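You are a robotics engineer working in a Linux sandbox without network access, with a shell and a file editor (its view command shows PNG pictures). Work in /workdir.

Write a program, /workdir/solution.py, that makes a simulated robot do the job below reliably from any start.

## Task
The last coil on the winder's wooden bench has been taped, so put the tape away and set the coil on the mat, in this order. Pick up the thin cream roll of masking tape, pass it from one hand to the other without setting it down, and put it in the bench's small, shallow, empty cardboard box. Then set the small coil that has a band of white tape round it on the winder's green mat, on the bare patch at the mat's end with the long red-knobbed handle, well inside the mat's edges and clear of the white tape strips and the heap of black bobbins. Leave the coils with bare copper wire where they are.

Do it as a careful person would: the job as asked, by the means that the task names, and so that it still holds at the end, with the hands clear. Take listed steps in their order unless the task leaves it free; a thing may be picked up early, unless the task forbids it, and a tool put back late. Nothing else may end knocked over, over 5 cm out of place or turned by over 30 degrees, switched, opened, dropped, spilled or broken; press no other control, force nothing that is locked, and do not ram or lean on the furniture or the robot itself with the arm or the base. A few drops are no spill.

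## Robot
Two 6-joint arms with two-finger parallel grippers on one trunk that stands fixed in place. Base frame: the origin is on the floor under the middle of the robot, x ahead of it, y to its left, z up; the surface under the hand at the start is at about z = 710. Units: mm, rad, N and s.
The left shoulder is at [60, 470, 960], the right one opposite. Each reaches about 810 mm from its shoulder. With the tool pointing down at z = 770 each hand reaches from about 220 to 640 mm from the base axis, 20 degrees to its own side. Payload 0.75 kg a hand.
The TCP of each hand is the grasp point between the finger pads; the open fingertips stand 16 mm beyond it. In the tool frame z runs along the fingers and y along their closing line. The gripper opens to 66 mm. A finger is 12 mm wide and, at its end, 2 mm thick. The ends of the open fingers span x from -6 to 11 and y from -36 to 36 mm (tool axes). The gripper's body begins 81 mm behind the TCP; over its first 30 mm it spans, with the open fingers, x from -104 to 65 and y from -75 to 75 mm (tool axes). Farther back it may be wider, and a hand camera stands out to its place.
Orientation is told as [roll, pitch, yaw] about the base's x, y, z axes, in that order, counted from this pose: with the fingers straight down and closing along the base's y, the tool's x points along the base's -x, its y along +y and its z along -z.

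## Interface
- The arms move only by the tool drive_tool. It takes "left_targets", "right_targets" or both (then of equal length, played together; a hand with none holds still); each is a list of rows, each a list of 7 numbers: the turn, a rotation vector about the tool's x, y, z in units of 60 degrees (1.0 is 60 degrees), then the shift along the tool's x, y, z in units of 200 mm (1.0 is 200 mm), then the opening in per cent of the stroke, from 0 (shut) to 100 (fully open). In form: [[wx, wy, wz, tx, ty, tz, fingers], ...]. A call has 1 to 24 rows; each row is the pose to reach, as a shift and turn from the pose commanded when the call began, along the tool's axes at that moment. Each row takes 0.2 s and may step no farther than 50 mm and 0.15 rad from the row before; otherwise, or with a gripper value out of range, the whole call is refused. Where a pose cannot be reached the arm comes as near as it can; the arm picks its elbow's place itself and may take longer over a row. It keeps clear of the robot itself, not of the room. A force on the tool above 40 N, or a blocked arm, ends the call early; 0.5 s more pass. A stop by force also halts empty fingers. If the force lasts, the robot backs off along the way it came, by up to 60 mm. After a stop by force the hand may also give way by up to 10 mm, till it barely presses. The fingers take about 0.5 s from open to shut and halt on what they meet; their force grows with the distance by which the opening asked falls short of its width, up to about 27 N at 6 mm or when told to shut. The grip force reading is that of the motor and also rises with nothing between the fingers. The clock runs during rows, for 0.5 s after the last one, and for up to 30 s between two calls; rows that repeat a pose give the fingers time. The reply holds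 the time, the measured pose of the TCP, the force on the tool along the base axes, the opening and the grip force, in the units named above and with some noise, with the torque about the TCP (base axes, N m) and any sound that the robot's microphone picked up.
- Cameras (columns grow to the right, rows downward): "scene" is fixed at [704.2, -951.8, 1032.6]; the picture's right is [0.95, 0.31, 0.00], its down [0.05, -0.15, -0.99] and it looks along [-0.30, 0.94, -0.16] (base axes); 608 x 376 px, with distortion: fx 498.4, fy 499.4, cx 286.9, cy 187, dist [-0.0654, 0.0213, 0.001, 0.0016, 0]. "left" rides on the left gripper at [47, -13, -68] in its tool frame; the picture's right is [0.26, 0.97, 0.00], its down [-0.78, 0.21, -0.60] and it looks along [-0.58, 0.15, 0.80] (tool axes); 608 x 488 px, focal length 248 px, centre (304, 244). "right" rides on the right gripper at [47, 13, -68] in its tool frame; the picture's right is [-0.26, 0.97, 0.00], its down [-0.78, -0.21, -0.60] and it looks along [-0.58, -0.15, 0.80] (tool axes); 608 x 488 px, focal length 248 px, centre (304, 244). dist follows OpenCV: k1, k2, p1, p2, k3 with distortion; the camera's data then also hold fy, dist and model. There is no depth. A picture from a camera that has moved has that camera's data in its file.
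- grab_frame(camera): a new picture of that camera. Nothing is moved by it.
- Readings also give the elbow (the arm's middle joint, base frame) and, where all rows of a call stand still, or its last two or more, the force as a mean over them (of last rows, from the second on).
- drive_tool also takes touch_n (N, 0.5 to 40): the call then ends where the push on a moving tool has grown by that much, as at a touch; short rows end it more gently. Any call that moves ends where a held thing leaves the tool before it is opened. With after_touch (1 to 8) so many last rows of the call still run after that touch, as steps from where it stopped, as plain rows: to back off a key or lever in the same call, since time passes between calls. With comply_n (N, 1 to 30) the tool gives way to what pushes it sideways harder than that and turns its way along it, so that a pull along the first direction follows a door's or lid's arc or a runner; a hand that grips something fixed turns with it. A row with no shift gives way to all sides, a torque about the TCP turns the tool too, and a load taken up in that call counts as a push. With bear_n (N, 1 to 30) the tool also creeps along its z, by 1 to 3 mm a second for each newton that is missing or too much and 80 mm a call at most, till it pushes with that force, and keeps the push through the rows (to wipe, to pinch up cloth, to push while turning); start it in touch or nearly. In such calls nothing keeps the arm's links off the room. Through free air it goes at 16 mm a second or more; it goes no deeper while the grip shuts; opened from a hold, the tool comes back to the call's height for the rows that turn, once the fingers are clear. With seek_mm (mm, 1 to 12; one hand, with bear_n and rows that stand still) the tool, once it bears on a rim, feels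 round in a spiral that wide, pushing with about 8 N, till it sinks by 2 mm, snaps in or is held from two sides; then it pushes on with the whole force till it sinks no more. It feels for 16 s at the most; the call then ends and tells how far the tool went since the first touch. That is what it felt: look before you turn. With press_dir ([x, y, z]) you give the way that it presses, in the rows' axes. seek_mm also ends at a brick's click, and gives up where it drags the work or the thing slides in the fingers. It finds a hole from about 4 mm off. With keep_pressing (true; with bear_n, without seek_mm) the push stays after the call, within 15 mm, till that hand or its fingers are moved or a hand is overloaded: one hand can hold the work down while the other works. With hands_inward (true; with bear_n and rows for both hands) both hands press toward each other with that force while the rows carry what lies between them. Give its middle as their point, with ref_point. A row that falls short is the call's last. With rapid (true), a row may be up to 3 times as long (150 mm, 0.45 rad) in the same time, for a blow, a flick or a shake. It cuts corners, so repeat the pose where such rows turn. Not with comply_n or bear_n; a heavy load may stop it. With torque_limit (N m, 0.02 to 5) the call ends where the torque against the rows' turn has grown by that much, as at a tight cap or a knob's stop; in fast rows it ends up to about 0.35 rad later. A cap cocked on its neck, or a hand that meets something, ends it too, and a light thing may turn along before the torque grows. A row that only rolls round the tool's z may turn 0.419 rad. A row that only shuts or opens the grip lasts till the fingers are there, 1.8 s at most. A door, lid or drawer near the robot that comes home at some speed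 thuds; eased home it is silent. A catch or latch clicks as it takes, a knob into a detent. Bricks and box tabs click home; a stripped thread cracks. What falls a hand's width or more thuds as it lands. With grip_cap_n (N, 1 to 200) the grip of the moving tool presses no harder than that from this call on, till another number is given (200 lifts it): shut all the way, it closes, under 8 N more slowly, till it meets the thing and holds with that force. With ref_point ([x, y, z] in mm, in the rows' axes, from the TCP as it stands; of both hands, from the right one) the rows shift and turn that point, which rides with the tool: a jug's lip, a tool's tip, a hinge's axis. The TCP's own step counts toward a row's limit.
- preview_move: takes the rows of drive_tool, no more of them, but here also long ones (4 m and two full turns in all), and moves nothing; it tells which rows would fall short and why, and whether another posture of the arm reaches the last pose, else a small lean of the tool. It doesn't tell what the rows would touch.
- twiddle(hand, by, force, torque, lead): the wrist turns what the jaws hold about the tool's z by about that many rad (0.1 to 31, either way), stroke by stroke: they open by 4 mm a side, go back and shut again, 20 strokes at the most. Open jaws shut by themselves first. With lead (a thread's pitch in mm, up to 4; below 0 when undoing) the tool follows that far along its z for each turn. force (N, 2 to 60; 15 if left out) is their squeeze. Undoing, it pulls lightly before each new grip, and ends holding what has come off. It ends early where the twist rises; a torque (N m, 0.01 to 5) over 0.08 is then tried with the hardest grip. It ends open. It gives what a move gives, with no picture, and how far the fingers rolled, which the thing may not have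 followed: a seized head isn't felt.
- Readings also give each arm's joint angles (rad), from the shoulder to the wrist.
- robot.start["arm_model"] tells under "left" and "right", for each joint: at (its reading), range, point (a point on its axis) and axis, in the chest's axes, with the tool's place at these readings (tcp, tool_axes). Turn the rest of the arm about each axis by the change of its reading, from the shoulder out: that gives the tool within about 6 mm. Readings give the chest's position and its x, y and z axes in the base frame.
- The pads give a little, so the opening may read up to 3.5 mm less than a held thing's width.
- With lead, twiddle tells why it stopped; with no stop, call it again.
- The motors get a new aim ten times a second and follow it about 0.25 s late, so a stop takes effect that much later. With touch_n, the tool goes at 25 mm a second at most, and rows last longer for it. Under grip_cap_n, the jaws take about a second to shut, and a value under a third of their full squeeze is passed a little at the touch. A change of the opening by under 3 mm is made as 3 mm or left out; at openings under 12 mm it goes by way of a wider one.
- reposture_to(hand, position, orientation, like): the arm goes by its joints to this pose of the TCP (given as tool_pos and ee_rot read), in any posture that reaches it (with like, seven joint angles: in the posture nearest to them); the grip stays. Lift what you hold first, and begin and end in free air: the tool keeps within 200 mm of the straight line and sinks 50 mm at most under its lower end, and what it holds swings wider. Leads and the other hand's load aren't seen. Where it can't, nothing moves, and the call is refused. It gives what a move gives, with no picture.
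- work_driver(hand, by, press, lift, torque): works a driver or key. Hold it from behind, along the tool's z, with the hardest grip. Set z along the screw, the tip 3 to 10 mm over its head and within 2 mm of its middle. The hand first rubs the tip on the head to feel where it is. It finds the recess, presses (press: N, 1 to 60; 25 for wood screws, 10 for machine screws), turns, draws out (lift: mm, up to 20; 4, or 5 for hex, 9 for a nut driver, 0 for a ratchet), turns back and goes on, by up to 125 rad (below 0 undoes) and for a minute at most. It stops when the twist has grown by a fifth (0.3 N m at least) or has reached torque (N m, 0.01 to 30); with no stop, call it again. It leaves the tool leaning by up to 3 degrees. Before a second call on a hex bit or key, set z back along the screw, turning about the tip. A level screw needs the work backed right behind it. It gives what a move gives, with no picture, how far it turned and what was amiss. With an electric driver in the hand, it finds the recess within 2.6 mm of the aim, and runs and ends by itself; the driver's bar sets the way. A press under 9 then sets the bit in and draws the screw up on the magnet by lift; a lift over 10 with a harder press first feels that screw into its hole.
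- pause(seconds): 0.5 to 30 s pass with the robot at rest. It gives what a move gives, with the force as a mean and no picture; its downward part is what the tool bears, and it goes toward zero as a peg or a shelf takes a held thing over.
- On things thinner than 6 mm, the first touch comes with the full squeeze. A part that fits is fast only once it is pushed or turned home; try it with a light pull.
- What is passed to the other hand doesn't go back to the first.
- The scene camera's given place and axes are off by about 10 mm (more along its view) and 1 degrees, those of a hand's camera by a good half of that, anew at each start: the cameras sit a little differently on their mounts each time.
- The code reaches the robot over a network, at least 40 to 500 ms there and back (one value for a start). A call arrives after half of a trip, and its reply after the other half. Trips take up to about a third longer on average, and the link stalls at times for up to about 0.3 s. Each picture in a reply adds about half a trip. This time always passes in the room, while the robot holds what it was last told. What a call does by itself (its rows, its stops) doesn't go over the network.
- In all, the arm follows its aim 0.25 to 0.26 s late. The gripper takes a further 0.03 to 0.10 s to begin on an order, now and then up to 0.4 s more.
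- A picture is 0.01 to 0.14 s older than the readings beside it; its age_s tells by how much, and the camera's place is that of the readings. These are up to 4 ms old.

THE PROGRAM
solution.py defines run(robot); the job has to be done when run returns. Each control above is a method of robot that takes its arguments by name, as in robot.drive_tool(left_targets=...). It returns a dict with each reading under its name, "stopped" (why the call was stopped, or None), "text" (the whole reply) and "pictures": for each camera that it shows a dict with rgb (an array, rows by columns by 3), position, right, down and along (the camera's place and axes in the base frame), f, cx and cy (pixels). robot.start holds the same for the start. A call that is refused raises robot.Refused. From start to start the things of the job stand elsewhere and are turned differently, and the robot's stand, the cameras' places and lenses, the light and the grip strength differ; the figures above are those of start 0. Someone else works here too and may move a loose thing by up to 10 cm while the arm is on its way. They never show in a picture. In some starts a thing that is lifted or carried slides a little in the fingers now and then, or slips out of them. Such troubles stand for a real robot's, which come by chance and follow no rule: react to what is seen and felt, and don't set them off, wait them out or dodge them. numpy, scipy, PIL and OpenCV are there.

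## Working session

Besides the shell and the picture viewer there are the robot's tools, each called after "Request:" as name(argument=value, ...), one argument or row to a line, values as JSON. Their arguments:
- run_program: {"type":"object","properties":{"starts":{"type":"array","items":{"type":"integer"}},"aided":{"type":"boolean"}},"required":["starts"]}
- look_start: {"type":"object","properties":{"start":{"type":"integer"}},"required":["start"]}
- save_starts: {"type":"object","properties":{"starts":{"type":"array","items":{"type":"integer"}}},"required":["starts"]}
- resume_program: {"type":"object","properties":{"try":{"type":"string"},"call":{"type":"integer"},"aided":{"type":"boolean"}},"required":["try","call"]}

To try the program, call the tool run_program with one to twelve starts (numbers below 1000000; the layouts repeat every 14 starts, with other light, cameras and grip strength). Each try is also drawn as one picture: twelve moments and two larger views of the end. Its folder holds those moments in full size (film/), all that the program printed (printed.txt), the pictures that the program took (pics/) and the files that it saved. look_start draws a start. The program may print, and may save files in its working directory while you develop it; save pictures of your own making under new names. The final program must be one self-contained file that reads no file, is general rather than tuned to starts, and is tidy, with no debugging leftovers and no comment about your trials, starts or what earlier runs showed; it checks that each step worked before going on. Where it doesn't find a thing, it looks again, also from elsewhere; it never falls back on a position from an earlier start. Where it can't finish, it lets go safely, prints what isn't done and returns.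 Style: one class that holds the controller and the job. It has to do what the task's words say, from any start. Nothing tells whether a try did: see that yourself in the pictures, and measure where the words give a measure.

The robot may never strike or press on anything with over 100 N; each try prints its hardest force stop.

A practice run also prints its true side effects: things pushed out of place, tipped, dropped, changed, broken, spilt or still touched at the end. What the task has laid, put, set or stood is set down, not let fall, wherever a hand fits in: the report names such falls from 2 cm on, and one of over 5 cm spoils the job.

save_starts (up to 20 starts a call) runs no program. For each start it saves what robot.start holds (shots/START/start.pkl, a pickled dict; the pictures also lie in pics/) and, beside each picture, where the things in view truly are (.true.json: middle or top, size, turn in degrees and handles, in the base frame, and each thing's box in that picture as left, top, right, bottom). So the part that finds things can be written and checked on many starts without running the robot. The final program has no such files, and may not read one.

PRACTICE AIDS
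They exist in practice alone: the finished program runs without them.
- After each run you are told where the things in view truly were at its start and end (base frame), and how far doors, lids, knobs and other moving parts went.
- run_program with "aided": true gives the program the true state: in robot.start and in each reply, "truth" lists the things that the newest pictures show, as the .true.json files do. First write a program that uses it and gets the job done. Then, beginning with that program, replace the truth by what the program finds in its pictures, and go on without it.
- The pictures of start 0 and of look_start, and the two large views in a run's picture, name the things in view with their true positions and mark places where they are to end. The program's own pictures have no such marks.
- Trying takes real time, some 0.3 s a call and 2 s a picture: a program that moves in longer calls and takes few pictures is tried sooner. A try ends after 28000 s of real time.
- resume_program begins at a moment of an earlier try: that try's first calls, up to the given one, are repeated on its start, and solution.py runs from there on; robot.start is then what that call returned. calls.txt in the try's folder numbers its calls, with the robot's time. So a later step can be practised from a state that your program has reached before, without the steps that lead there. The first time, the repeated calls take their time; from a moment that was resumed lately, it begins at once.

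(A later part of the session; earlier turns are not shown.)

```bash
cd /workdir && sed -n 420,860p main.py
```

```text
    # ------------------------------------------------------------ the filter

    def admit(self, name, parent, anchor, spread):
        """Start a thing's estimate anew: its pose on its parent and the spread of that pose."""
        if name not in self.slots:
            self.slots[name] = slice(len(self.state), len(self.state) + 6)
            self.state, self.cov = np.pad(self.state, (0, 6)), np.pad(self.cov, (0, 6))
        slot = self.slots[name]
        self.anchors[name] = parent, anchor
        self.state[slot] = self.cov[slot] = self.cov[:, slot] = 0
        self.loosen(name, spread)

    def loosen(self, name, spread):
        slot = self.slots[name]
        self.cov[slot, slot] += np.diag(np.square(spread) * np.ones(6))

    def pose(self, name, states=None):
        """Where a hand, a camera or a thing is believed to be."""
        errors = (self.state if states is None else states)[..., self.slots[name]]
        if name in SIDE:
            return self.forward(name, self.joints[name] + errors)
        parent, anchor = self.anchors[name]
        return (self.pose(parent, states) if parent else np.eye(4)) @ anchor @ frame(errors)

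    def posture(self, hand):
        """The joint angles that the arm is believed to have truly."""
        return self.joints[hand] + self.state[self.slots[hand]]

    def fuse(self, view, name, fit, noise=0.7):
        """Update the filter with a sighting. False if that contradicts what is known."""
        camera, count, state = view.hand + " camera", len(self.state), self.state
        scatter = noise ** 2 * (np.eye(len(fit.points)) + 0.3 + 0.3 * fit.normals @ fit.normals.T)
        for _ in range(4):
            trials = state + 1e-5 * np.eye(count + 1, count, -1)
            local = inv(self.pose(camera, trials)) @ self.pose(name, trials)
            miss = ((pixels(view, apply(local, fit.points)) - fit.found) * fit.normals).sum(-1)
            slopes = (miss[1:] - miss[0]).T / 1e-5
            surprise = slopes @ (state - self.state) - miss[0]
            weight = inv(slopes @ self.cov @ slopes.T + scatter)
            gain = self.cov @ slopes.T @ weight
            state = self.state + gain @ surprise
        if not surprise @ weight @ surprise < 25 + 0.6 * len(surprise):
            return False
        keep = np.eye(count) - gain @ slopes
        self.state, self.cov = state, keep @ self.cov @ keep.T + gain @ scatter @ gain.T
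        view.pose = self.pose(camera)
        return True

    def level(self, view, pose, height):
        """A seen pose laid flat, and slid along the line of sight to a height over the bench."""
        eye = view.pose[:3, 3]
        ray = pose[:3, 3] - eye
        place = eye + ray * (self.pose("bench")[2, 3] + height - eye[2]) / ray[2]
        return shift(*place) @ spin("z", np.arctan2(pose[1, 0], pose[0, 0]))

    def settle(self, view, name, fit, height, noise=0.7):
        """Fuse a sighting of a thing that lies flat at this height, or (None) leans.

        If it is not where it was, it has been moved, and its estimate starts anew.
        """
        if name in self.anchors and self.fuse(view, name, fit, noise):
            return True
        before = self.state.copy(), self.cov.copy(), dict(self.slots), dict(self.anchors)
        if height is None:
            pose, spread = fit.pose, (20, 20, 20, 0.15, 0.15, 0.002)
        else:
            pose = self.level(view, fit.pose, height)
            spread = (80, 80, 0.3, 0.002, 0.002, 0.3 if name in ("box", "mat") else 0.002)
        self.admit(name, "bench", inv(self.pose("bench")) @ pose, spread)
        if self.fuse(view, name, fit, noise):
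            return True
        self.state, self.cov, self.slots, self.anchors = before
        return False

    # ------------------------------------------------------------ looking

    def take_view(self, hand, picture=None):
        """A hand camera's picture, with its believed pose and the part the fingers leave clear."""
        picture = picture or self.robot.grab_frame(camera=hand)["pictures"][hand]
        tool = self.read_camera(picture) @ inv(self.anchors[hand + " camera"][1])
        self.joints[hand] = self.inverse(hand, tool)[0]
        self.loosen(hand, 0.0006)
        rgb = cv2.GaussianBlur(np.asarray(picture["rgb"], np.float32), (0, 0), 0.7)
        grey = rgb.mean(2)
        view = SimpleNamespace(
            hand=hand, pose=self.pose(hand + " camera"), focal=picture["f"], seen=set(),
            centre=np.array([picture["cx"], picture["cy"]]) - 0.5, rgb=rgb, grey=grey,
            colour=np.log(rgb + 30) @ np.float32([[0.33, 3, 0], [0.33, -3, 2], [0.33, 0, -2]]),
            light=np.log(grey + 40), clear=np.zeros_like(grey), coils=[],
            green=((rgb[..., 1] - rgb[..., 0]) / (rgb[..., 1] + 40)).clip(0))
        width = self.width(hand)
        if width > STROKE - 1:
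            for side in (-1, 1):
                fit = find_fingertip(view, inv(view.pose) @ self.pose(hand), side)
                if fit:
                    self.fuse(view, hand, fit, 1.2)
        view.clear[4:-4, 4:-4] = 1
        for side, part in itertools.product((-1, 1), FINGER_PARTS):
            corners = [(x, side * (width / 2 + y), z) for z, span, thick in part for x in span for y in (-1, thick)]
            hide(view, self.pose(hand), np.array(corners))
        return view

    def look(self, hand, picture=None):
        """Take a picture and update all that it shows. Its field seen names those things."""
        view = self.take_view(hand, picture)
        held = "roll" in self.load.values()
        if held:
            self.see_held_roll(view)
        self.see_mat(view)
        if "mat" in self.anchors:
            if not held:
                self.see_on_bench(view, "roll", ROLL_HEIGHT, (260, 380), (0.0,))
            self.see_on_bench(view, "box", BOX_HEIGHT, (220, 330), all_round(90)[:45])
            if not self.load[hand]:
                self.see_coils(view)
            if self.upset and self.coil_goal is not None:
                self.see_coils(view, on_mat=True)
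            elif self.upset and not held and "roll" not in view.seen:
                self.see_leaning_roll(view)
        return view

    def see_mat(self, view):
        if "mat" in self.anchors:
            fit = find_outline(view, "mat", self.pose("mat"), (60, 60), np.linspace(-0.1, 0.1, 21))
            known = fit and self.fuse(view, "mat", fit, 2.0)
        else:
            plane = self.pose("bench") @ shift(580, -330, MAT_HEIGHT)
            fit = find_outline(view, "mat", plane, (150, 220), np.linspace(-0.25, 0.25, 41))
            known = fit and fit.good[:16].sum() >= 5 and self.settle(view, "mat", fit, MAT_HEIGHT, 2.0)
        if known:
            view.seen.add("mat")

    def see_on_bench(self, view, name, height, half, yaws):
        """Look for a thing where it was, then on all of the bench that lies before the mat."""
        noise = {"roll": 0.7, "box": 1.2}[name]
        if name in self.anchors:
            fit = find_outline(view, name, self.pose(name), (10, 10), expected=True)
            if fit and self.fuse(view, name, fit, noise):
                view.seen.add(name)
                return
        plane = self.pose("mat") @ shift(-170, 290, height - MAT_HEIGHT)
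        fit = find_outline(view, name, plane, half, yaws)
        if fit and name == "roll" and self.in_box(self.level(view, fit.pose, height)):
            height += BOX_FLOOR
        if fit and self.settle(view, name, fit, height, noise):
            view.seen.add(name)

    def see_leaning_roll(self, view):
        """Look for a fallen roll that leans on something: a pale patch that a tilted ring fits."""
        step, plane, fits = 2, self.pose("mat") @ shift(-185, 300, 40 - MAT_HEIGHT), []
        grid, where = chart(view, plane, (260, 400), step)
        tint = self.tint(view, where)
        pale = (tint[..., 2] > 1.15 * tint[..., 0]) & (tint[..., 0] > 0.6)
        for contour in cv2.findContours(np.uint8(pale), cv2.RETR_LIST, cv2.CHAIN_APPROX_NONE)[0]:
            (j, i), radius = cv2.minEnclosingCircle(contour)
            if 38 < step * radius < 75 and cv2.contourArea(contour, oriented=True) < 0:
                for heading, tilt in itertools.product(all_round(16), (0.2, 0.45, 0.7, 0.95, 1.15)):
                    middle = self.level(view, plane @ shift(*grid[int(i), int(j)]), 6 + ROLL_OUTER * np.sin(tilt))
                    fits.append(find_outline(view, "roll", middle @ spin("z", heading) @ spin("y", tilt), (15, 15)))
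        fit = clearest(fit for fit in fits if fit and fit.good.mean() > 0.6 and
                       abs(apply(inv(self.pose("bench")) @ fit.pose, ROLL_OUTER * RADII)[:, 2].min() - 7) < 12)
        if fit and self.settle(view, "roll", fit, None):
            view.seen.add("roll")

    def see_held_roll(self, view):
        """Follow the held roll, which may slide in the fingers, and mark what it covers."""
        fit = find_held_roll(view, self.pose("roll"))
        self.loosen("roll", np.multiply(HELD, 0.4))
        if fit.good.sum() >= max(25, 0.78 * fit.shown.sum()) and self.fuse(view, "roll", fit, 1.5):
            view.seen.add("roll")
        piece = np.array(list(itertools.product((ROLL_INNER - 2, ROLL_OUTER + 2), (-5, 5), (1, -ROLL_HEIGHT - 1))))
        for turn in spin("z", all_round(36)):
            hide(view, self.pose("roll"), apply(turn, piece) * [1, SQUASH, 1])

    def in_box(self, pose):
        if "box" not in self.anchors:
            return False
        x, y, _ = (inv(self.pose("box")) @ pose)[:3, 3]
        return abs(x) < BOX_LENGTH and abs(y) < BOX_WIDTH

    def tint(self, view, where):
        """The colours of pixels as shares of the wood's colour, as this camera shows that."""
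        return (read(view.rgb, where) + 3) / (self.wood.get(view.hand, 128) + 3)

    def unlike_wood(self, view, where, clear):
        """Which pixels of a chart of the bench are bluer, redder or much darker than its wood."""
        usual = np.median(read(view.rgb, where)[clear], 0)
        self.wood.setdefault(view.hand, usual)
        grey, tint = np.where(clear, read(view.grey, where), usual.mean()), self.tint(view, where)
        return ((tint[..., 2] > 1.25 * tint[..., 0]) | (tint[..., 0] > 1.3 * tint[..., 1])
                | (grey < 0.5 * cv2.medianBlur(grey.astype(np.uint8), 51)))

    def see_coils(self, view, on_mat=False):
        """Note the coils in view: small patches of another colour on the bench or the bare mat."""
        middle, half = ((52, 90, 0), (60, 98)) if on_mat else ((-185, 300, -MAT_HEIGHT), (215, 400))
        step, plane = 1.5, self.pose("mat") @ shift(*middle) @ shift(z=COIL_HEIGHT / 2)
        grid, where = chart(view, plane, half, step)
        near = norm(apply(plane, grid) - view.pose[:3, 3], axis=2) < 2.6 * (view.pose - plane)[2, 3]
        clear = near & (read(view.clear, where) > 0.99)
        if clear.sum() < 2000:
            return
        odd = read(view.green, where) < 0.2 if on_mat else self.unlike_wood(view, where, clear)
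        odd = cv2.morphologyEx(np.uint8(odd & clear), cv2.MORPH_CLOSE, disc(2))
        odd = cv2.morphologyEx(odd, cv2.MORPH_OPEN, disc(5))
        inner = cv2.erode(np.uint8(clear), disc(1), borderValue=0)
        for contour in cv2.findContours(odd, cv2.RETR_LIST, cv2.CHAIN_APPROX_NONE)[0]:
            (j, i), size, _ = cv2.minAreaRect(contour)
            whole = inner[contour[:, 0, 1], contour[:, 0, 0]].mean() > 0.9
            if whole and odd[int(i), int(j)] and 17 < step * min(size) < 38 and step * max(size) < 75:
                self.note_coil(view, plane @ shift(*grid[int(i), int(j), :2], COIL_HEIGHT / 2))

    def note_coil(self, view, pose):
        """Note a patch. Its stance is "upright", "lying" (only with tape) or, if unclear, None."""
        from_above = unit(view.pose[:3, 3] - pose[:3, 3])[2] > 0.8
        for stance, least in (("upright", 0.6), ("lying", 0.7 if from_above else 1)):
            top, score = match_coil(view, pose, 9, stance == "upright")
            if score > least:
                break
        else:
            stance, top = None, pose
        coil = min(self.coils, key=lambda known: gap(known.pose, top), default=None)
        if coil is None or gap(coil.pose, top) > 24:
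            coil = SimpleNamespace(stance=None, copper=0.5, detail=0.0)
            self.coils.append(coil)
        coil.pose, coil.stance = top, stance or coil.stance
        view.coils.append(coil)
        if stance == "upright":
            self.judge_winding(view, coil)

    def judge_winding(self, view, coil):
        """Keep the share of copper on a coil's barrel from the view that shows most of it."""
        eye = view.pose[:3, 3] - coil.pose[:3, 3]
        hidden = 2.5 + 4.5 * eye[2] / max(norm(eye[:2]), 1)
        depths = np.arange(max(hidden, 5), 13.5, 0.5)
        detail = len(depths) * 0.5 * view.focal * norm(eye[:2]) / norm(eye) ** 2
        if detail > coil.detail:
            ways = spin("z", np.arctan2(eye[1], eye[0]) + np.linspace(-0.7, 0.7, 9))[:, :3, 0]
            barrel = coil.pose[:3, 3] + 10.5 * ways - depths[:, None, None] * [0, 0, 1]
            tint = self.tint(view, pixels(view, apply(inv(view.pose), barrel)))
            coil.copper, coil.detail = np.mean(tint[..., 0] > 1.1 * tint[..., 1]), detail

    def viewpoints(self, hand):
        side = SIDE[hand]
        return [shift(x, side * y, z) @ pointing(-side * heading, tilt) for x, y, z, heading, tilt in (
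            (370, 320, 1000, 0.0, -0.3), (380, 150, 970, 0.6, -0.28), (460, 230, 960, 0.2, -0.1),
            (310, 50, 960, 1.0, -0.15), (330, 330, 900, 0.9, -0.1), (440, 80, 880, 0.3, 0.2))]

    def search(self, name, hands):
        """Look from one place after another until a thing shows."""
        for hand in hands:
            self.park(OTHER[hand])
            for pose in self.viewpoints(hand):
                self.travel(hand, pose)
                if name in self.look(hand).seen:
                    return
        raise RuntimeError(f"the {name} was not found")

    # ------------------------------------------------------------ keeping clear

    def obstacles(self):
        """Blocks (pose, low corner, high corner) that stand for the room; the bench is the first."""
        blocks = [(self.pose("bench"), (0, -700, -50), (1200, 900, 0)),
                  (np.eye(4), (-150, -625, 770), (172, 625, 835))]
        for arm in self.arms.values():
            blocks.append((shift(*arm.shoulder), (-70, -70, -130), (70, 70, 40)))
        if "mat" in self.anchors:
            parts = [((-6, -3, -18), (300, 603, 0)), ((125, 15, 0), (300, 585, 45)),
                     ((145, -50, -90), (450, 0, 215)), ((165, 0, 90), (450, 650, 250)),
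                     ((190, -200, 150), (400, -20, 350)), ((60, 630, 60), (400, 950, 350)),
                     ((-140, 640, -90), (145, 875, 55))]
            parts += [((86, y - 18, 120), (200, y + 18, 162)) for y in range(74, 600, 100)]
            blocks += [(self.pose("mat"), low, high) for low, high in parts]
        if "box" in self.anchors:
            for half in (self.pose("box"), self.pose("box") @ spin("z", np.pi)):
                blocks += [(half, (BOX_LENGTH, -75, -BOX_HEIGHT), (BOX_LENGTH + 18, 75, 1)),
                           (half, (-92, BOX_WIDTH, -BOX_HEIGHT), (92, BOX_WIDTH + 22, 1))]
        return blocks

    def spheres(self, hand, joints, opening):
        """Balls that cover the fingers (the first eight), hand, forearm and load."""
        balls = [(x, side * (opening / 2 + y), z, radius) for side in (-1, 1) for x, y, z, radius in
                 ((4, 2, 10, 7), (4, 5, -8, 12), (3, 9, -30, 19), (0, 10, -58, 23))]
        balls += [(0, y, -96, 27) for y in (-50, -25, 0, 25, 50)]
        balls += [(-50, 0, -112, 20), (-85, 0, -110, 31), (51, -13 * SIDE[hand], -76, 19)]
        balls += [(0, 0, z, 37) for z in (-135, -170, -200)]
        if self.load[hand] == "roll":
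            middle = self.held(hand) @ shift(z=-ROLL_HEIGHT / 2)
            balls += [(*point, 6) for point in apply(middle, ROLL_WALL * RADII[::3])]
        balls = np.array(balls, float)
        forearm = np.array([(0, 0, z, 34) for z in (0, 60, 120, 170, 215, 260)], float)
        centres = np.concatenate([apply(self.forward(hand, joints), balls[:, :3]),
                                  apply(self.elbow(hand, joints), forearm[:, :3])], -2)
        return centres, np.r_[balls[:, 3], forearm[:, 3]]

    def clearance(self, hand, joints, opening, surface=None, target=None):
        """How far postures keep from all else. Fingers may come to the height surface."""
        centres, radii = self.spheres(hand, joints, opening)
        blocks = self.obstacles()
        blocks += [(coil.pose, (-15, -15, -COIL_HEIGHT), (15, 15, 3))
                   for coil in self.coils if coil.stance and coil is not target]
        other = OTHER[hand]
        others, sizes = self.spheres(other, self.posture(other), self.width(other))
        points = centres.reshape(-1, 3)
        nearest = (cdist(others, points) - sizes[:, None])[sizes > 6].min(0)
        for pose, *corners in blocks:
            low, high = (corners + pose[:3, 3] @ pose[:3, :3])[..., None]
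            outside = abs(pose[:3, :3].T @ points.T - (low + high) / 2) - (high - low) / 2
            distance = norm(outside.clip(0), axis=0) + outside.max(0).clip(None, 0)
            if surface is not None and pose[2, 3] + corners[1][2] < surface + 1:
                distance.reshape(-1, len(radii))[:, radii < 13] = np.inf
            nearest = np.minimum(nearest, distance)
        return (nearest.reshape(centres.shape[:-1]) - radii).min(-1)

    def rate(self, hand, poses, opening, surface=None, target=None):
        """How good tool poses are; below zero they are out of reach or touch something."""
        joints, slack = self.inverse(hand, np.asarray(poses))
        room = self.clearance(hand, joints, opening, surface, target)
        merit = 40 + np.minimum(room, 22) + 60 * np.minimum(slack, 0.2)
        merit -= 1.5 * abs(joints[..., [3, 5]]).sum(-1)
        return np.where((room > 2) & (slack > 0), merit, merit - 200)

    @staticmethod
    def best(options, merits, what):
        if np.max(merits) < 0:
            raise RuntimeError(f"there is no free way to {what}")
        return options[int(np.argmax(merits))]

    # ------------------------------------------------------------ moving

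    def width(self, hand):
        return self.reading[hand + "_grip_width"]

    def note_reply(self, reply):
        self.reading = reply
        for hand in SIDE:
            joints = self.inverse(hand, self.read_tool(hand))[0]
            self.loosen(hand, 0.0015 * min(abs(joints - self.joints[hand]).max(), 1))
            self.joints[hand] = joints

    def fix_aim(self, hand):
        """Command the pose that the hand is in, so that the rows have a known origin."""
        tool = self.read_tool(hand)
        self.aim[hand], self.trim[hand] = self.inverse(hand, tool)[0], np.zeros(6)
        try:
            self.note_reply(self.robot.reposture_to(
                hand=hand, position=self.reading[hand + "_tool_pos"],
                orientation=self.reading[hand + "_ee_rot"], like=self.reading[hand + "_joint angles"]))
        except self.robot.Refused:
            pass

    def send(self, hand, aims, openings):
        """Drive through motor aims (joint angles), one a row."""
        for first in range(0, len(aims), 24):
            part = slice(first, first + 24)
            steps = inv(self.forward(hand, self.aim[hand])) @ self.forward(hand, np.array(aims[part]))
            rows = np.c_[Rotation.from_matrix(steps[:, :3, :3]).as_rotvec() / np.radians(60),
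                         steps[:, :3, 3] / 200, np.clip(np.array(openings[part]) / STROKE * 100, 0, 100)]
            self.note_reply(self.robot.drive_tool(**{hand + "_targets": rows.tolist()}))
            self.aim[hand], self.opening[hand] = aims[part][-1], openings[part][-1]
            stopped = self.reading["stopped"]
            if stopped:
                self.fix_aim(hand)
                raise RuntimeError(f"the {hand} hand was stopped: {stopped}")

    def lead(self, hand, joints, way):
        """How far the aim has to lie from the joints to beat friction and sag, going that way."""
        arm = self.arms[hand]
        reach = arm.upper * np.sin(joints[1] + arm.bend) + arm.fore * np.sin(joints[1] + joints[2])
        sag = np.array([0, -0.052 * reach, -6.5, 0, 0, 0])
        friction = np.array([3.5, 0.047 * reach, 8.5, 4, 5.5, 6])
        return (sag + way * friction) / 1000 + self.trim[hand]

    def follow(self, hand, path, pace, touching=False):
        """Move through true postures, by at most pace mm a row, easing in and out."""
        turns = abs(np.diff(path, axis=0))
        lengths = np.maximum(norm(np.diff(self.forward(hand, path)[:, :3, 3], axis=0), axis=1),
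                             250 * norm(turns, axis=1))
        marks = np.r_[0, np.cumsum(lengths + 1e-6)]
        times = np.linspace(0, np.pi, int(1.5 * marks[-1] / pace) + 3)
        goals = np.array([np.interp(marks[-1] * (1 - np.cos(times)) / 2, marks, angles)
                          for angles in path.T]).T - self.state[self.slots[hand]]
        lead, corners = self.aim[hand] - goals[0], []
        for goal, step in zip(goals[1:], np.diff(goals, axis=0)):
            lead = lead + (self.lead(hand, goal, np.sign(step)) - lead) * (1 - np.exp(-abs(step) / 0.002))
            corners.append(goal + lead)
        aims = [self.aim[hand]]
        for corner in corners + [corners[-1], corners[-1], goals[-1] + self.lead(hand, goals[-1], 0)]:
            step = inv(self.forward(hand, aims[-1])) @ self.forward(hand, corner)
            size = max(norm(step[:3, 3]) / 45, Rotation.from_matrix(step[:3, :3]).magnitude() / 0.135)
            aims += list(np.linspace(aims[-1], corner, int(size) + 2)[1:])
        self.send(hand, aims[1:], [self.opening[hand]] * (len(aims) - 1))
        if not touching:
            self.trim[hand] += 0.5 * np.clip(goals[-1] - self.joints[hand], -0.02, 0.02)
        self.check_load(hand)

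    def legs(self, hand, pose):
        """Short ways out from a pose, as postures: none, and the freest to each of four heights."""
        part = np.linspace(0, 1, 12)
        shapes = np.array([np.c_[np.outer(np.minimum(haste * part, 1), (x, y)), part ** haste, np.zeros((12, 3))]
                           for x in (-90, -55, -25, 0, 45) for y in (-60, 0, 60) for haste in (1, 2.5)])
        legs = [self.inverse(hand, np.array([pose] * 12))[0]]
        for rise in (20, 60, 115, 170):
            paths, slack = self.inverse(hand, frame(shapes * [1, 1, rise, 0, 0, 0]) @ pose)
            room = self.clearance(hand, paths, self.width(hand))
            merits = np.minimum(room, 30).min(1) + np.minimum(room, 30).mean(1) + np.minimum(room[:, -1], 80) / 8
            merits -= norm(shapes[:, -1, :2], axis=1) / 15
            usable = (slack.min(1) >= min(slack[0, 0], 0) - 0.05) & (abs(np.diff(paths, axis=1)).max((1, 2)) < 0.5)
            if usable.any():
                legs.append(paths[usable][merits[usable].argmax()])
        return legs

    def slide(self, hand, pose, pace=12, touching=False):
        """Move straight to a pose nearby."""
        step = inv(self.pose(hand)) @ pose
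        values = np.r_[step[:3, 3], Rotation.from_matrix(step[:3, :3]).as_rotvec()]
        path, slack = self.inverse(hand, self.pose(hand) @ frame(np.linspace(0, 1, 12)[:, None] * values))
        if abs(np.diff(path, axis=0)).max() > 0.5 or slack[-1] < min(slack[0], -0.15):
            raise RuntimeError(f"the {hand} arm is at the end of its reach")
        self.follow(hand, path, pace, touching)

    def travel(self, hand, pose):
        """Go to a pose by the joints, rising and bending toward rest as needed to keep clear."""
        if self.inverse(hand, pose)[1] < -0.15:
            raise RuntimeError(f"the {hand} arm is at the end of its reach")
        rest, paths = self.inverse(hand, self.viewpoints(hand)[0])[0], []
        for out, back, bend in itertools.product(self.legs(hand, self.pose(hand)), self.legs(hand, pose), (0, 0.4, 1)):
            middle = (out[-1] + back[-1]) / 2
            middle[:3] += bend * (rest - middle)[:3]
            paths.append(np.r_[out, np.linspace(out[-1], middle, 15), np.linspace(middle, back[-1], 15), back[::-1]])
        room = self.clearance(hand, np.array(paths), self.width(hand))
        wanted = np.minimum(30, np.minimum(room[0, 0] + 2 * np.arange(-11, 43).clip(0),
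                                           room[0, -1] + 2 * np.arange(42, -12, -1).clip(0)))
        merits = 100 + (room - wanted).min(1) - 3 * abs(np.diff(paths, axis=1)).sum((1, 2))
        merits[room.min(1) < min(3, wanted.min() - 3)] = -1
        self.follow(hand, self.best(paths, merits, "the next pose"), 30)

    def park(self, hand):
        rest = self.viewpoints(hand)[0]
        if gap(self.pose(hand), rest) > 30:
            self.travel(hand, rest)
```

```bash
cd /workdir && sed -n 860,1320p main.py
```

```text
            self.travel(hand, rest)

    def grip(self, hand, opening):
        """Move the fingers gently, with the arm at rest."""
        width = self.width(hand)
        openings = list(np.linspace(width, opening, int(abs(opening - width) / 12) + 2)[1:]) + [opening] * 2
        self.send(hand, [self.aim[hand]] * len(openings), openings)

    def holds(self, hand, name):
        low, high = {"roll": (3, 13), "coil": (14, 33), None: (0, 0)}[name]
        return self.opening[hand] == 0 and low < self.width(hand) < high

    def held(self, hand):
        """The pose of a hand's load in its tool frame."""
        return inv(self.pose(hand)) @ self.pose(self.load[hand])

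    def check_load(self, hand):
        if self.load[hand] and not self.holds(hand, self.load[hand]):
            raise RuntimeError(f"the {self.load[hand]} is not in the {hand} hand")

    def close_on(self, hand, name, held):
        """Shut the fingers; from here on the thing's estimate rides with this hand."""
        self.grip(hand, 0)
        if not self.holds(hand, name):
            raise RuntimeError(f"the {hand} hand missed the {name}")
        self.admit(name, hand, held, HELD)
        self.load[hand] = name

    def close_on_roll(self, hand):
        """Grip the roll's wall. Its frame is then in the face that this hand's camera sees."""
        held = inv(self.pose(hand)) @ self.pose("roll")
        if held[2, 2] > 0:
            held = held @ OTHER_FACE
        x, y, z = held[:3, 3]
        self.close_on(hand, "roll", shift(x, np.sign(y) * SQUASH * ROLL_WALL, z)
                      @ spin("y", np.arctan2(held[0, 2], held[2, 2])))

    def let_go(self, hand, opening):
        name, self.load[hand] = self.load[hand], None
        if name and self.anchors[name][0] == hand:
            del self.anchors[name]
        self.grip(hand, opening)

    def recover(self):
        """After a failed step, open the hands that hold nothing, drawn back from what is near."""
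        self.upset = True  # From now on a thing may have fallen.
        for hand in SIDE:
            if self.opening[hand] < STROKE and not self.holds(hand, self.load[hand]):
                self.let_go(hand, min(max(self.opening[hand], self.width(hand) + 14), STROKE))
                here, back = self.rate(hand, self.pose(hand) @ [shift(), shift(z=-70)], STROKE)
                if back > max(here + 3, 0):
                    self.slide(hand, self.pose(hand) @ shift(z=-70))
                self.grip(hand, STROKE)

    def put_down(self, hand):
        """Set what a hand holds on a free part of the bench."""
        name, bench = self.load[hand], self.pose("bench")
        height = {"roll": ROLL_HEIGHT + 4, "coil": COIL_HEIGHT}[name]
        grasp = inv(self.held(hand))
        poses = np.array([bench @ shift(x, SIDE[hand] * y, height) @ spin("z", yaw) @ grasp
                          for x in (330, 390, 450) for y in (100, 170, 240, 310) for yaw in all_round(12)])
        pose = self.best(poses, self.rate(hand, poses, 44, bench[2, 3]), "a free part of the bench")
        self.travel(hand, shift(z=50) @ pose)
        self.slide(hand, pose, 6, touching=True)
        self.let_go(hand, 44)
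        self.slide(hand, shift(z=50) @ pose)

    # ------------------------------------------------------------ the tape

    def roll_frame(self):
        """The resting roll's pose, without any turn about its own axis."""
        pose = self.pose("roll")
        axis = np.cross([0, 0, 1], pose[:3, 2])
        return frame(np.r_[pose[:3, 3], unit(axis) * np.arctan2(norm(axis), pose[2, 2])])

    def roll_grasps(self, hand):
        """Grasps across the roll's wall, relative to its frame, and their merits."""
        roll = self.roll_frame()
        tilts = (0, 0.2, 0.4, 0.55) if roll[2, 2] > 0.95 else (-0.6, -0.4, 0, 0.4, 0.6)
        options = np.array(list(itertools.product(all_round(48), (-1, 1), tilts, (0, 0.15))))
        grasps = np.array([spin("z", heading) @ shift(0, side * ROLL_WALL, -ROLL_HEIGHT)
                           @ spin("x", -side * lean) @ pinch(0, tilt) for heading, side, tilt, lean in options])
        merits = self.rate(hand, [roll @ grasps, roll @ shift(z=70) @ grasps], 36, self.pose("bench")[2, 3])
        return grasps, merits.min(0) - abs(options[:, 2:]) @ [20, 45]

    def box_places(self, hand, held):
        """Tool poses, relative to the box, that lay a roll so held on its floor; their merits."""
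        box, places, leans = self.pose("box"), [], []
        outward = unit((box[:3, 3] - self.arms[hand].shoulder) * [1, 1, 0]) @ box[:3, :3]
        lowest = np.r_[apply(held @ shift(z=-ROLL_HEIGHT), ROLL_OUTER * RADII),
                       FINGERTIP[1:3] * [1, 0, 1]]
        for yaw, lean in itertools.product(all_round(24), (0, 0.12, 0.25, 0.4, 0.55)):
            tool = frame(np.r_[0, 0, 0, lean * np.cross(outward, [0, 0, 1])]) @ spin("z", yaw) @ inv(held)
            x, y = -unit(tool[:2, 3]) * [11, -3]
            places.append(shift(x, y, BOX_FLOOR - BOX_HEIGHT - apply(tool, lowest)[:, 2].min()) @ tool)
            leans.append(lean)
        poses = box @ np.array(places)
        merits = self.rate(hand, [poses, shift(z=100) @ poses], 18, self.pose("bench")[2, 3]).min(0)
        return places, merits - 50 * np.array(leans)

    def taker_side(self, hand):
        """The side of its fingers on which a hand best holds the roll for the box; its merit."""
        merit, side = max((self.box_places(hand, inv(self.taking(side, 0)))[1].max(), side)
                          for side in (-1, 1))
        return side, merit

    @staticmethod
    def taking(side, heading):
        """The taker's grasp, relative to the face of the roll that it comes from."""
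        return shift(z=-ROLL_HEIGHT - 4) @ pinch(heading, 0) @ shift(y=side * SQUASH * ROLL_WALL)

    def choose_giver(self):
        merits = [min(self.roll_grasps(hand)[1].max(), self.taker_side(OTHER[hand])[1] + 12)
                  - SIDE[hand] * self.pose("roll")[1, 3] / 50 for hand in SIDE]
        return self.best(list(SIDE), merits, "the roll and the box")

    def straddle_roll(self, hand):
        """Come down on the roll's wall, looking at each step; start over if it is moved."""
        for _ in range(4):
            planned = self.roll_frame()
            grasp = self.best(*self.roll_grasps(hand), "the roll")
            self.travel(hand, planned @ shift(z=70) @ grasp)
            for height in (35, 16, 0):
                if "roll" not in self.look(hand).seen:
                    raise RuntimeError("the roll is no longer where it was")
                if strayed(self.roll_frame(), planned, "roll"):
                    break
                if self.opening[hand] != 36:
                    self.grip(hand, 36)
                self.slide(hand, self.roll_frame() @ shift(z=height) @ grasp, 6, touching=height == 0)
            else:
                return grasp
        raise RuntimeError("the roll keeps moving")

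    def pick_roll(self, hand):
        """Grip the thin roll with the fingertips resting on the bench, and lift it."""
        grasp = self.straddle_roll(hand)
        self.grip(hand, 18)
        self.slide(hand, self.roll_frame() @ shift(z=-3) @ grasp, 3, touching=True)
        self.close_on_roll(hand)
        self.slide(hand, shift(z=30) @ self.pose(hand))
        self.look(hand)

    def meeting(self, giver, taker):
        """The giver's pose for the pass, and the taker's grasp from the roll's other face."""
        held, side = self.held(giver), self.taker_side(taker)[0]
        grasp = max((OTHER_FACE @ self.taking(side, heading) for heading in (0, np.pi)),
                    key=lambda pose: gap(pose, inv(held)))
        rolls = np.array([shift(x, 0, z) @ spin("x", SIDE[taker] * np.pi / 2) @ spin("z", turn)
                          for x in (340, 400) for z in (890, 930, 970) for turn in all_round(16)])
        gives, takes = rolls @ inv(held), rolls @ grasp
        merits = (self.rate(giver, [gives, gives @ shift(z=-60)], 30).min(0)
                  + self.rate(taker, [takes, takes @ shift(z=-60)], 36).min(0))
        merits += 10 * takes[:, 2, 0] - (rolls[:, 2, 3] - 890) / 20
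        return self.best(gives, merits, "pass the roll"), grasp

    def pass_roll(self, giver, taker):
        pose, grasp = self.meeting(giver, taker)
        self.travel(giver, pose)
        self.travel(taker, self.pose("roll") @ grasp @ shift(z=-65))
        for distance in (40, 22, 0):
            if "roll" not in self.look(taker).seen:
                self.look(giver)
            self.check_load(giver)
            if self.opening[taker] != 36:
                self.grip(taker, 36)
            self.slide(taker, self.pose("roll") @ grasp @ shift(z=-distance), 6)
        self.close_on_roll(taker)
        self.let_go(giver, 32)
        self.slide(giver, self.pose(giver) @ shift(z=-60))
        self.check_load(taker)
        self.taker = taker
        self.grip(giver, STROKE)

    def box_stands_at(self, pose):
        return not strayed(self.pose("box"), pose, "box")

    def hold_over_box(self, hand):
        """Bring the roll over the box, following that if it is moved. Gives the place's number.

        The roll may hide the rim; then a second look from farther off has to confirm the box.
        """
        searched = retried = False
        for _ in range(6):
            planned = self.pose("box")
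            places, merits = self.box_places(hand, self.held(hand))
            number = self.best(range(len(places)), merits, "the box")
            self.park(OTHER[hand])
            above = [shift(z=z) @ planned @ places[number] @ shift(x) for x, z in ((25, 155), (15, 125), (0, 100))]
            self.travel(hand, self.best(above, np.sign(self.rate(hand, above, 18)), "the box"))
            if "box" not in self.look(hand).seen and not searched:
                self.search("box", (hand, OTHER[hand]))
                searched = True
            elif self.box_stands_at(planned):
                self.slide(hand, shift(z=95) @ self.pose("box") @ places[number])
                if ("box" in self.look(hand).seen or searched or retried) and self.box_stands_at(planned):
                    return number
                retried = True
            if not self.box_stands_at(planned):
                searched = retried = False
        raise RuntimeError("the box keeps moving")

    def lay_roll(self, hand):
        """Lower the held roll to the box's floor, open a little and rise."""
        number = self.hold_over_box(hand)
        place = self.pose("box") @ self.box_places(hand, self.held(hand))[0][number]
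        self.slide(hand, shift(z=75) @ place, 6)
        self.slide(hand, shift(z=3) @ place, 8, touching=True)
        self.laying_tried = True
        self.let_go(hand, 20)
        self.slide(hand, shift(z=110) @ self.pose(hand))
        self.grip(hand, STROKE)

    def put_tape_away(self):
        """Go on from wherever the roll is until it is seen in the box."""
        hand = next((hand for hand in SIDE if self.load[hand] == "roll"), None)
        if hand is None:
            if "roll" not in self.anchors:
                self.search("roll", ("right", "left"))
            if self.taker and self.in_box(self.pose("roll")):
                if self.laying_tried:
                    return
                self.laying_tried = True  # It fell in: take it up once more, to lay it down.
            for each in SIDE:
                self.park(each)
            hand = self.taker or self.choose_giver()
            try:
                self.pick_roll(hand)
            finally:
                if not self.load[hand]:
                    del self.anchors["roll"]
        if not self.taker:
            self.pass_roll(hand, OTHER[hand])
        self.park(OTHER[self.taker])
        self.lay_roll(self.taker)
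        if "roll" not in self.look(self.taker).seen:
            self.search("roll", (self.taker, OTHER[self.taker]))
        if not self.in_box(self.pose("roll")):
            raise RuntimeError("the roll is not in the box")

    # ------------------------------------------------------------ the coil

    def forget(self, coil):
        self.coils = [known for known in self.coils if known is not coil]

    def inspect(self, coil, outlooks):
        """Look at a coil from one of the freest outlooks (back, up, tilt). False if none shows."""
        poses = [shift(*coil.pose[:3, 3]) @ spin("z", heading) @ shift(-back, 0, up) @ pointing(0, tilt)
                 for heading in all_round(16) for back, up, tilt in outlooks]
        hand = "right" if coil.pose[1, 3] < 80 else "left"
        self.park(OTHER[hand])
        merits = self.rate(hand, poses, STROKE) + self.random.uniform(0, 4, len(poses))
        if merits.max() < 0:
            return False
        self.travel(hand, poses[merits.argmax()])
        coil.stance, coil.copper, coil.detail = None, 0.5, 0.0
        self.look(hand)
        if not coil.stance:
            self.forget(coil)
        return bool(coil.stance)

    def is_taped(self, coil):
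        """Whether a coil shows tape from close by: on top if it lies, else on its barrel."""
        if coil.stance != "upright" and not self.inspect(coil, ((0, 55, -0.5), (-35, 50, -0.6))):
            return False
        return coil.stance == "lying" or (self.inspect(coil, ((70, 35, 0), (40, 45, 0.35), (100, 90, 0.35)))
                                          and coil.detail > 2 and coil.copper < 0.3)

    def find_taped_coil(self):
        """Inspect the coils not known to be bare, looking for more from one place after another."""
        places = [(hand, pose) for hand in ("right", "left") for pose in self.viewpoints(hand)]
        places.insert(1, ("right", self.mat_viewpoints()[0]))
        self.coils = [coil for coil in self.coils if coil.stance]
        for number, (hand, pose) in enumerate(places):
            for coil in sorted(self.coils, key=lambda coil: (not coil.stance, coil.copper)):
                bare = coil.detail > 4 and coil.copper > 0.4
                if not bare and (coil.stance or number > 1) and self.is_taped(coil):
                    return coil
            self.park(OTHER[hand])
            self.travel(hand, pose)
            self.look(hand)
        raise RuntimeError("the taped coil was not found")

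    def mat_viewpoints(self):
        return [self.pose("mat") @ shift(-back, 90, 125) @ pointing(heading, tilt)
                for back, heading, tilt in ((45, 2.6, -0.5), (110, 0.0, 0.0), (90, 0.4, 0.0))]

    def find_bare_spot(self, hand):
        """The nearest place at the mat's handle end with 50 mm of plain green all round."""
        end = (80, 130)
        for pose in self.mat_viewpoints():
            self.travel(hand, pose)
            view = self.look(hand)
            _, where = chart(view, self.pose("mat") @ shift(*end), end, 2)
            bare = np.pad(read(view.green * view.clear, where) > 0.2, 1).astype(np.uint8)
            spots = 2 * np.argwhere(cv2.distanceTransform(bare, cv2.DIST_L2, 5)[1:-1, 1:-1] >= 25)
            if len(spots) and spots[0, 0] < 65:
                return spots[spots[:, 0] < spots[0, 0] + 7].mean(0)
        raise RuntimeError("the mat's bare patch was not found")

    def plan_coil(self, hand, coil):
        """A heading, the tool's poses on the coil's top to take and to leave it, and its goal.

        A lying coil is taken with the tool tipped one way and left with it tipped the other way,
        which stands it up.
        """
        upright = coil.stance == "upright"
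        yaw, turns = np.arctan2(coil.pose[1, 0], coil.pose[0, 0]), all_round(24 if upright else 2)
        mat, plans, merits = self.pose("mat"), [], []
        goals = np.array([shift(*self.bare_spot + [x, y], COIL_HEIGHT) @ spin("z", heading)
                          for x in (-8, 0) for y in (-15, 0, 15) for heading in all_round(24)])
        for tilt in (-0.7, -0.5, -0.35, 0.35, 0.5, 0.6) if upright else (-0.7, 0.6):
            grasp, release = (shift(6 * np.tan(angle), 0, (3 if upright else 7) - COIL_HEIGHT) @ pinch(0, angle)
                              for angle in (tilt, tilt if upright else -0.7 * np.sign(tilt)))
            picks = shift(*coil.pose[:3, 3]) @ spin("z", yaw + turns) @ grasp
            pick = self.rate(hand, [picks, picks @ shift(z=-55)], 50, coil.pose[2, 3] - 10, coil).min(0)
            pick -= 10 * abs(np.sin(2 * turns))
            places = mat @ goals @ release
            place = self.rate(hand, [places, shift(z=25) @ places, places @ shift(z=-45)], 44, mat[2, 3], coil)
            place = place.min(0) - norm(goals[:, :2, 3] - self.bare_spot, axis=1) / 8
            plans.append((yaw + turns[pick.argmax()], grasp, release, goals[place.argmax()]))
            merits.append(pick.max() + place.max() - 8 * abs(tilt) - 3 * (tilt > 0))
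        return self.best(plans, merits, "take the coil to the mat")

    def sight_coil(self, hand, coil):
        """Look at the coil from close by and fuse its middle."""
        view = self.look(hand)
        if not any(seen is coil for seen in view.coils):
            raise RuntimeError("the coil is no longer where it was")
        found = pixels(view, apply(inv(view.pose) @ coil.pose, np.zeros((2, 3))))
        fit = SimpleNamespace(pose=coil.pose, points=np.zeros((2, 3)), found=found, normals=np.eye(2))
        on_mat = coil.pose[2, 3] > self.pose("mat")[2, 3]
        if not self.settle(view, "coil", fit, COIL_HEIGHT + on_mat * MAT_HEIGHT, 1.2):
            raise RuntimeError("the coil's place is unclear")

    def pick_coil(self, hand):
        coil = self.find_taped_coil()
        self.park(OTHER[hand])
        heading, grasp, release, self.coil_goal = self.plan_coil(hand, coil)
        turned = spin("z", heading) @ grasp
        self.travel(hand, shift(*coil.pose[:3, 3]) @ turned @ shift(z=-60))
        for distance in (32, 0):
            self.sight_coil(hand, coil)
            if distance == 0:
                self.grip(hand, 50)
            goal = shift(*self.pose("coil")[:3, 3]) @ turned
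            self.slide(hand, goal @ shift(z=-distance), 6)
        held = inv(self.pose(hand)) @ goal @ inv(release)
        held[1, 3] = 0
        self.close_on(hand, "coil", held)
        self.forget(coil)
        self.slide(hand, self.pose(hand) @ shift(z=-55))

    def set_coil(self, hand):
        """Stand the held coil on the mat, open and draw back."""
        place = self.coil_goal @ inv(self.held(hand))
        self.travel(hand, shift(-70, 0, 45) @ self.pose("mat") @ place)
        self.look(hand)
        self.slide(hand, shift(z=25) @ self.pose("mat") @ place)
        self.slide(hand, shift(z=10) @ self.pose("mat") @ place, 5)
        self.slide(hand, shift(z=-4) @ self.pose("mat") @ place, 3, touching=True)
        self.let_go(hand, 44)
        self.slide(hand, self.pose(hand) @ shift(z=-45), 8)
        self.grip(hand, STROKE)

    def put_coil_on_mat(self):
        """Go on from wherever the coil is until it is seen standing on the bare patch."""
        hand = "right"
        if self.bare_spot is None:
            self.park(OTHER[hand])
            self.bare_spot = self.find_bare_spot(hand)
        if self.load[hand] != "coil":
            self.pick_coil(hand)
        self.set_coil(hand)
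        for _ in range(3):
            goal = self.pose("mat") @ self.coil_goal
            top, score = match_coil(self.take_view(hand), goal, 25)
            if score > 0.55 and gap(top, goal) < 22:
                return
            self.slide(hand, shift(-25, 0, 8) @ self.pose(hand))
        raise RuntimeError("the coil is not seen standing on the bare patch")

    # ------------------------------------------------------------ the job

    def survey(self):
        """Calibrate both arms on the bench's things and find the mat and the box."""
        for hand in ("left", "right"):
            self.park(hand)
        for hand in ("right", "left"):
            self.look(hand)
            self.travel(hand, self.viewpoints(hand)[1])
            self.look(hand)
            self.park(hand)
        for name, hands in (("mat", ("right", "left")), ("box", ("left", "right"))):
            if name not in self.anchors:
                self.search(name, hands)

    def clear_hands(self):
        """Set down whatever is still held, and leave both hands open and at rest."""
        self.recover()
        for hand in sorted(SIDE, key=lambda hand: bool(self.load[hand])):
            if self.load[hand]:
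                self.put_down(hand)
            self.park(hand)

    def attempt(self, step):
        """Run a step until it works. Gives the last trouble, or None."""
        trouble = None
        for _ in range(6):
            try:
                if trouble:
                    self.recover()
                step()
                return None
            except (RuntimeError, self.robot.Refused) as error:
                trouble = str(error)
                print("Trouble:", trouble)
        return trouble

    def run(self):
        for hand in ("right", "left"):
            self.look(hand, self.robot.start["pictures"][hand])
        self.coils = []
        for hand in SIDE:
            self.fix_aim(hand)
        steps = ((self.survey, "the tape is not put away and the coil is not on the mat"),
                 (self.put_tape_away, "the tape is not put away and the coil is not on the mat"),
                 (self.put_coil_on_mat, "the coil is not on the mat"))
        for step, undone in steps:
            trouble = self.attempt(step)
            if trouble:
                print(f"Not done: {undone} ({trouble}).")
                break
        else:
            print("Done: the tape is in the box and the taped coil is on the mat.")
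        self.attempt(self.clear_hands)


def run(robot):
    TapeAndCoilJob(robot).run()
```

```bash
cd /workdir && cat dev/t_lean2.py && cat dev/plan.py && cat dev/inj_mix.py && cat devtail.py && cat dev/ed.py
```

```text
import sys,time; sys.path[:0]=['dev','.']
from replay import *
import main as M
from main import *
np.set_printoptions(precision=1,suppress=True,linewidth=150)
def cands(self,view):
    step, plane = 2, self.pose("box") @ shift(z=40 - BOX_HEIGHT)
    grid, where = chart(view, plane, (200, 180), step)
    tint = (read(view.rgb, where) + 4) / (self.wood[view.hand] + 4)
    pale = (tint[..., 2] > 1.15 * tint[..., 0]) & (tint[..., 0] > 0.6) & (read(view.clear, where) > 0.99)
    fits=[]
    for contour in cv2.findContours(np.uint8(pale), cv2.RETR_EXTERNAL, cv2.CHAIN_APPROX_NONE)[0]:
        (j, i), radius = cv2.minEnclosingCircle(contour)
        if 38 < step * radius < 75:
            for heading, tilt in itertools.product(all_round(16), (0.4, 0.7, 0.95, 1.15)):
                fits.append(find_outline(view, "roll", plane @ shift(*grid[int(i), int(j)]) @ spin("z", heading) @ spin("y", tilt), (15, 15), (0.0,)))
    return fits
for run,call,hand,snap,pic,c in pickle.load(open('dev/lean.pkl','rb')):
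    J=TapeAndCoilJob.__new__(TapeAndCoilJob); J.__dict__.update(pickle.loads(snap))
    v=J.look(hand,pic)
    if len(sys.argv)>1: v.light=np.log(v.rgb[...,2]+40)
    t=time.time(); F=cands(J,v); n=len(F); F=[f for f in F if f]
    if not n: continue
    F.sort(key=lambda f:-(3*f.good.sum()-2*f.shown.sum()))
    print(run,call,n//64,len(F),'%.1fs'%(time.time()-t),c['tilt'])
    last=[]
    for f in F:
        nz=f.pose[:3,2]
        if any(nz@l>.95 for l in last) or len(last)>1: continue
        last.append(nz); low=apply(f.pose@shift(z=-8),46*RADII)[:,2].min()
        print('    good %d/%d tilt %.0f head %.0f low %.0f'%(f.good.sum(),f.shown.sum(),np.degrees(np.arccos(nz[2])),np.degrees(np.arctan2(nz[1],nz[0])),low),(f.pose@shift(z=-4))[:3,3]-c['centre'])
def PLAN(rec):
    return {0: ['takerbox', 'lie'], 7: ['notape', 'lie', 'mat', 'low']}.get(_layout(rec), ['nocoil'] + ['carry'] * 4 + ['carry2'])


def _inject(J, rec):
    """PLAN: list of faults by layout-independent index"""
    key = int(abs(rec.start['left_tool_pos'][0]) * 10)
    rng = np.random.default_rng(key)
    c = rec.truth.get('coil') or rec.truth.get('roll')
    plan = list(PLAN(rec))
    _p('PLAN', plan)
    if 'notape' in plan: J.put_tape_away = lambda: None
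    def drop(hand):
        _p('DROP at', J.pose(hand)[:3, 3]); w = J.width(hand) + 8
        J.send(hand, [J.aim[hand]] * 12, [w] * 4 + [0] * 8); _p('TRUE', rec.truth.get(J.load[hand])); J.check_load(hand)
    def take(n):
        if n in plan: plan.remove(n); return True
    over, passing, setting = J.hold_over_box, J.pass_roll, J.set_coil
    def hold(hand):
        n = over(hand)
        if take('takerbox'): drop(hand)
        if take('takerrim'): J.slide(hand, shift(*rng.choice([-1, 1]) * 45 * J.pose('box')[:3, 1]) @ J.pose(hand)); drop(hand)
        return n
    def pas(g, t):
        if take('giver'): J.travel(g, J.meeting(g, t)[0]); drop(g)
        passing(g, t)
        if take('taker'): drop(t)
    def lay(hand):
        if take('lie'):
            H = J.held(hand); tilt = np.arctan2(inv(H)[0, 2], -inv(H)[2, 2]); t2 = -np.sign(tilt) * 0.72
            g = shift(6 * np.tan(t2), 0, 10) @ pinch(0, t2)
            poses = np.array([J.pose('bench') @ shift(x, y) @ spin('z', yaw) @ g for x in (400, 440) for y in (-170, -240, -300) for yaw in all_round(12)])
            m = J.rate(hand, poses, 44, J.pose('bench')[2, 3]) + rng.uniform(0, 8, len(poses))
            m -= 100 * (norm(poses[:, :2, 3] - J.pose('roll')[:2, 3], axis=1) < 90)
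            P = poses[m.argmax()]; J.travel(hand, shift(z=40) @ P); J.slide(hand, P, 6, touching=True)
            J.let_go(hand, 50); J.slide(hand, P @ shift(z=-50)); J.load[hand] = None; _p('TRUE', rec.truth.get('coil')); raise RuntimeError('laid')
        if take('low'): drop(hand)
        if take('mat'):
            place = J.coil_goal @ inv(J.held(hand)); J.travel(hand, shift(-70, 0, 45) @ J.pose("mat") @ place); J.slide(hand, shift(z=30) @ J.pose("mat") @ place); drop(hand)
        setting(hand)
    if 'nocoil' in plan: J.put_coil_on_mat = lambda: None
    follow = J.follow
    def fol(hand, path, pace, touching=False):
        if J.load[hand] == 'roll' and pace == 30 and take('carry2' if J.taker else 'carry'):
            Z = -J.forward(hand, path)[:, 2, 2]; c = np.cos(rng.uniform(0.3, 0.95))
            k = max(3, np.argmax(Z > c) if J.taker else np.argmax(Z < c))
            follow(hand, path[:k], pace); _p('DROP at', J.pose(hand)[:3, 3], 'tilt %.0f' % np.degrees(np.arccos(Z[k])))
            J.send(hand, [J.aim[hand]] * 22, [20] * 14 + [0] * 8); _p('TRUE', rec.truth.get('roll')); J.check_load(hand); path = path[k:]
        follow(hand, path, pace, touching)
    J.follow = fol
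    J.hold_over_box, J.pass_roll, J.set_coil = hold, pas, lay


def _layout(rec):
    t = rec.start['truth']; t = t['things'] if isinstance(t, dict) else t
    p = [x for x in t if x['name'] == 'started masking tape roll'][0]['centre'][:2]
    L = {0: (550, -203), 1: (558, -154), 2: (535, -112), 3: (503, -29), 4: (518, -40), 5: (356, -92), 6: (431, -216), 7: (503, -91), 8: (382, -224), 9: (481, -97), 11: (412, -226), 12: (406, -151), 13: (467, 40)}
    return min(L, key=lambda k: norm(np.subtract(L[k], p)))


# ===================== practice tail =====================
import pickle as _pickle, time as _time, traceback as _tb, functools as _ft
np.set_printoptions(precision=1, suppress=True, linewidth=170)
_NAMES = {'started masking tape roll': 'roll', 'empty packing box': 'box', 'green mat': 'mat', 'taped coil': 'coil'}


import builtins as _b
def _p(*a):
    with open('trace.txt', 'a') as f: _b.print(*a, file=f)
def print(*a):
    _b.print(*a); _p(*a)


class _Rec:
    def __init__(s, robot):
        s.r, s.start, s.Refused, s.log, s.truth, s.npic = robot, robot.start, robot.Refused, [], {}, 0
        s.note(robot.start); s.snaps = []

    def note(s, rep):
        if 'truth' in rep:
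            t = rep['truth']; t = t['things'] if isinstance(t, dict) else t
            s.truth = {_NAMES[x['name']]: x for x in t if x['name'] in _NAMES}

    def pack(s, rep):
        rep = dict(rep)
        if rep.get('pictures'):
            rep['pictures'] = {c: dict(p, rgb=cv2.imencode('.png', np.asarray(p['rgb'], np.uint8))[1]) for c, p in rep['pictures'].items()}
        return rep

    def __getattr__(s, n):
        def f(**k):
            try:
                rep = getattr(s.r, n)(**k)
            except s.Refused as e:
                s.log.append((n, k, str(e))); _p('   REFUSED', n, e); raise
            s.log.append((n, k, s.pack(rep))); s.note(rep)
            return rep
        return f


def _trace(J, rec):
    def state():
        return f"[{len(rec.log)} t={J.reading['time']:.0f}]"

    def wrap(n, after=None):
        g = getattr(J, n)
        def f(*a, **k):
            if not after: _p(state(), n.upper(), *[x for x in a if isinstance(x, str)])
            if n == 'look':
                snap = _pickle.dumps({x: y for x, y in J.__dict__.items() if x not in ('robot', 'reading') and not callable(y)})
            out = g(*a, **k)
            if n == 'look':
                rec.snaps.append((len(rec.log), a[0], snap, {x: y for x, y in J.reading.items() if x != 'pictures'}))
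            if after: after(out, *a, **k)
            return out
        setattr(J, n, f)

    def errs():
        o = []
        for n, t in rec.truth.items():
            if n in J.anchors:
                off = {'roll': -4, 'box': -35, 'coil': -9.5, 'mat': 0}[n]
                tr = np.array(t['top']) - [55, 95, 0] if n == 'mat' else np.array(t['centre'])
                o.append(f"{n}{(J.pose(n) @ shift(z=off))[:3, 3] - tr}" + (f"tilt{t['tilt']}" if t.get('tilt') else ''))
        return o

    def looked(v, hand, *a):
        held = ''
        if 'roll' in J.anchors and J.anchors['roll'][0] in SIDE:
            H = inv(J.pose(J.anchors['roll'][0])) @ J.pose('roll'); held = f"held {H[:3, 3]} n {np.degrees(H[:2, 2])}"
        _p(state(), '  look', hand, sorted(v.seen), *errs(), 'z%.1f' % J.pose('bench')[2, 3], held,
              *[f"c{c.pose[:2, 3]}{str(c.stance)[:2]}/{c.copper if c.copper is None else round(c.copper, 2)}/{c.detail:.0f}" for c in v.coils])

    def moved(out, hand, path, pace, touching=False):
        e = J.pose(hand)[:3, 3] - J.forward(hand, path[-1])[:3, 3]
        _p(state(), '  move', hand, J.pose(hand)[:3, 3], 'miss', e, 'F', J.reading[hand + '_contact_force'], 'w', J.width(hand), 'T' * touching, J.reading.get('sound', ''))

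    def gripped(out, hand, opening):
        _p(state(), '  grip', hand, opening, '->', J.width(hand), J.reading[hand + '_finger_force'], 'F', J.reading[hand + '_contact_force'])
    wrap('look', looked); wrap('follow', moved); wrap('grip', gripped)
    for n in ('survey', 'search', 'pick_roll', 'pass_roll', 'lay_roll', 'inspect', 'pick_coil', 'set_coil', 'recover'):
        if hasattr(J, n): wrap(n)


def run(robot):
    rec = _Rec(robot)
    t0 = _time.process_time()
    try:
        J = TapeAndCoilJob(rec)
        _trace(J, rec)
        globals().get('_inject', lambda *a: 0)(J, rec)
        J.run()
    except Exception:
        print(_tb.format_exc())
    finally:
        _p('cpu %.0f s' % (_time.process_time() - t0))
        _pickle.dump((rec.pack(robot.start), rec.log, rec.snaps), open('log.pkl', 'wb'))
def edit(*pairs, path='/workdir/main.py'):
    s=open(path).read()
    for a,b in pairs:
        assert s.count(a)==1,(s.count(a),a)
        s=s.replace(a,b)
    open(path,'w').write(s)
def replace_def(name,new,path='/workdir/main.py'):
    import ast
    s=open(path).read(); L=s.split('\n')
    n=[x for x in ast.walk(ast.parse(s)) if isinstance(x,ast.FunctionDef) and x.name==name and x.col_offset==len(new)-len(new.lstrip(' '))]
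    assert len(n)==1,(name,len(n)); n=n[0]
    first=min([n.lineno]+[d.lineno for d in n.decorator_list])
    L[first-1:n.end_lineno]=new.rstrip('\n').split('\n'); open(path,'w').write('\n'.join(L))
```

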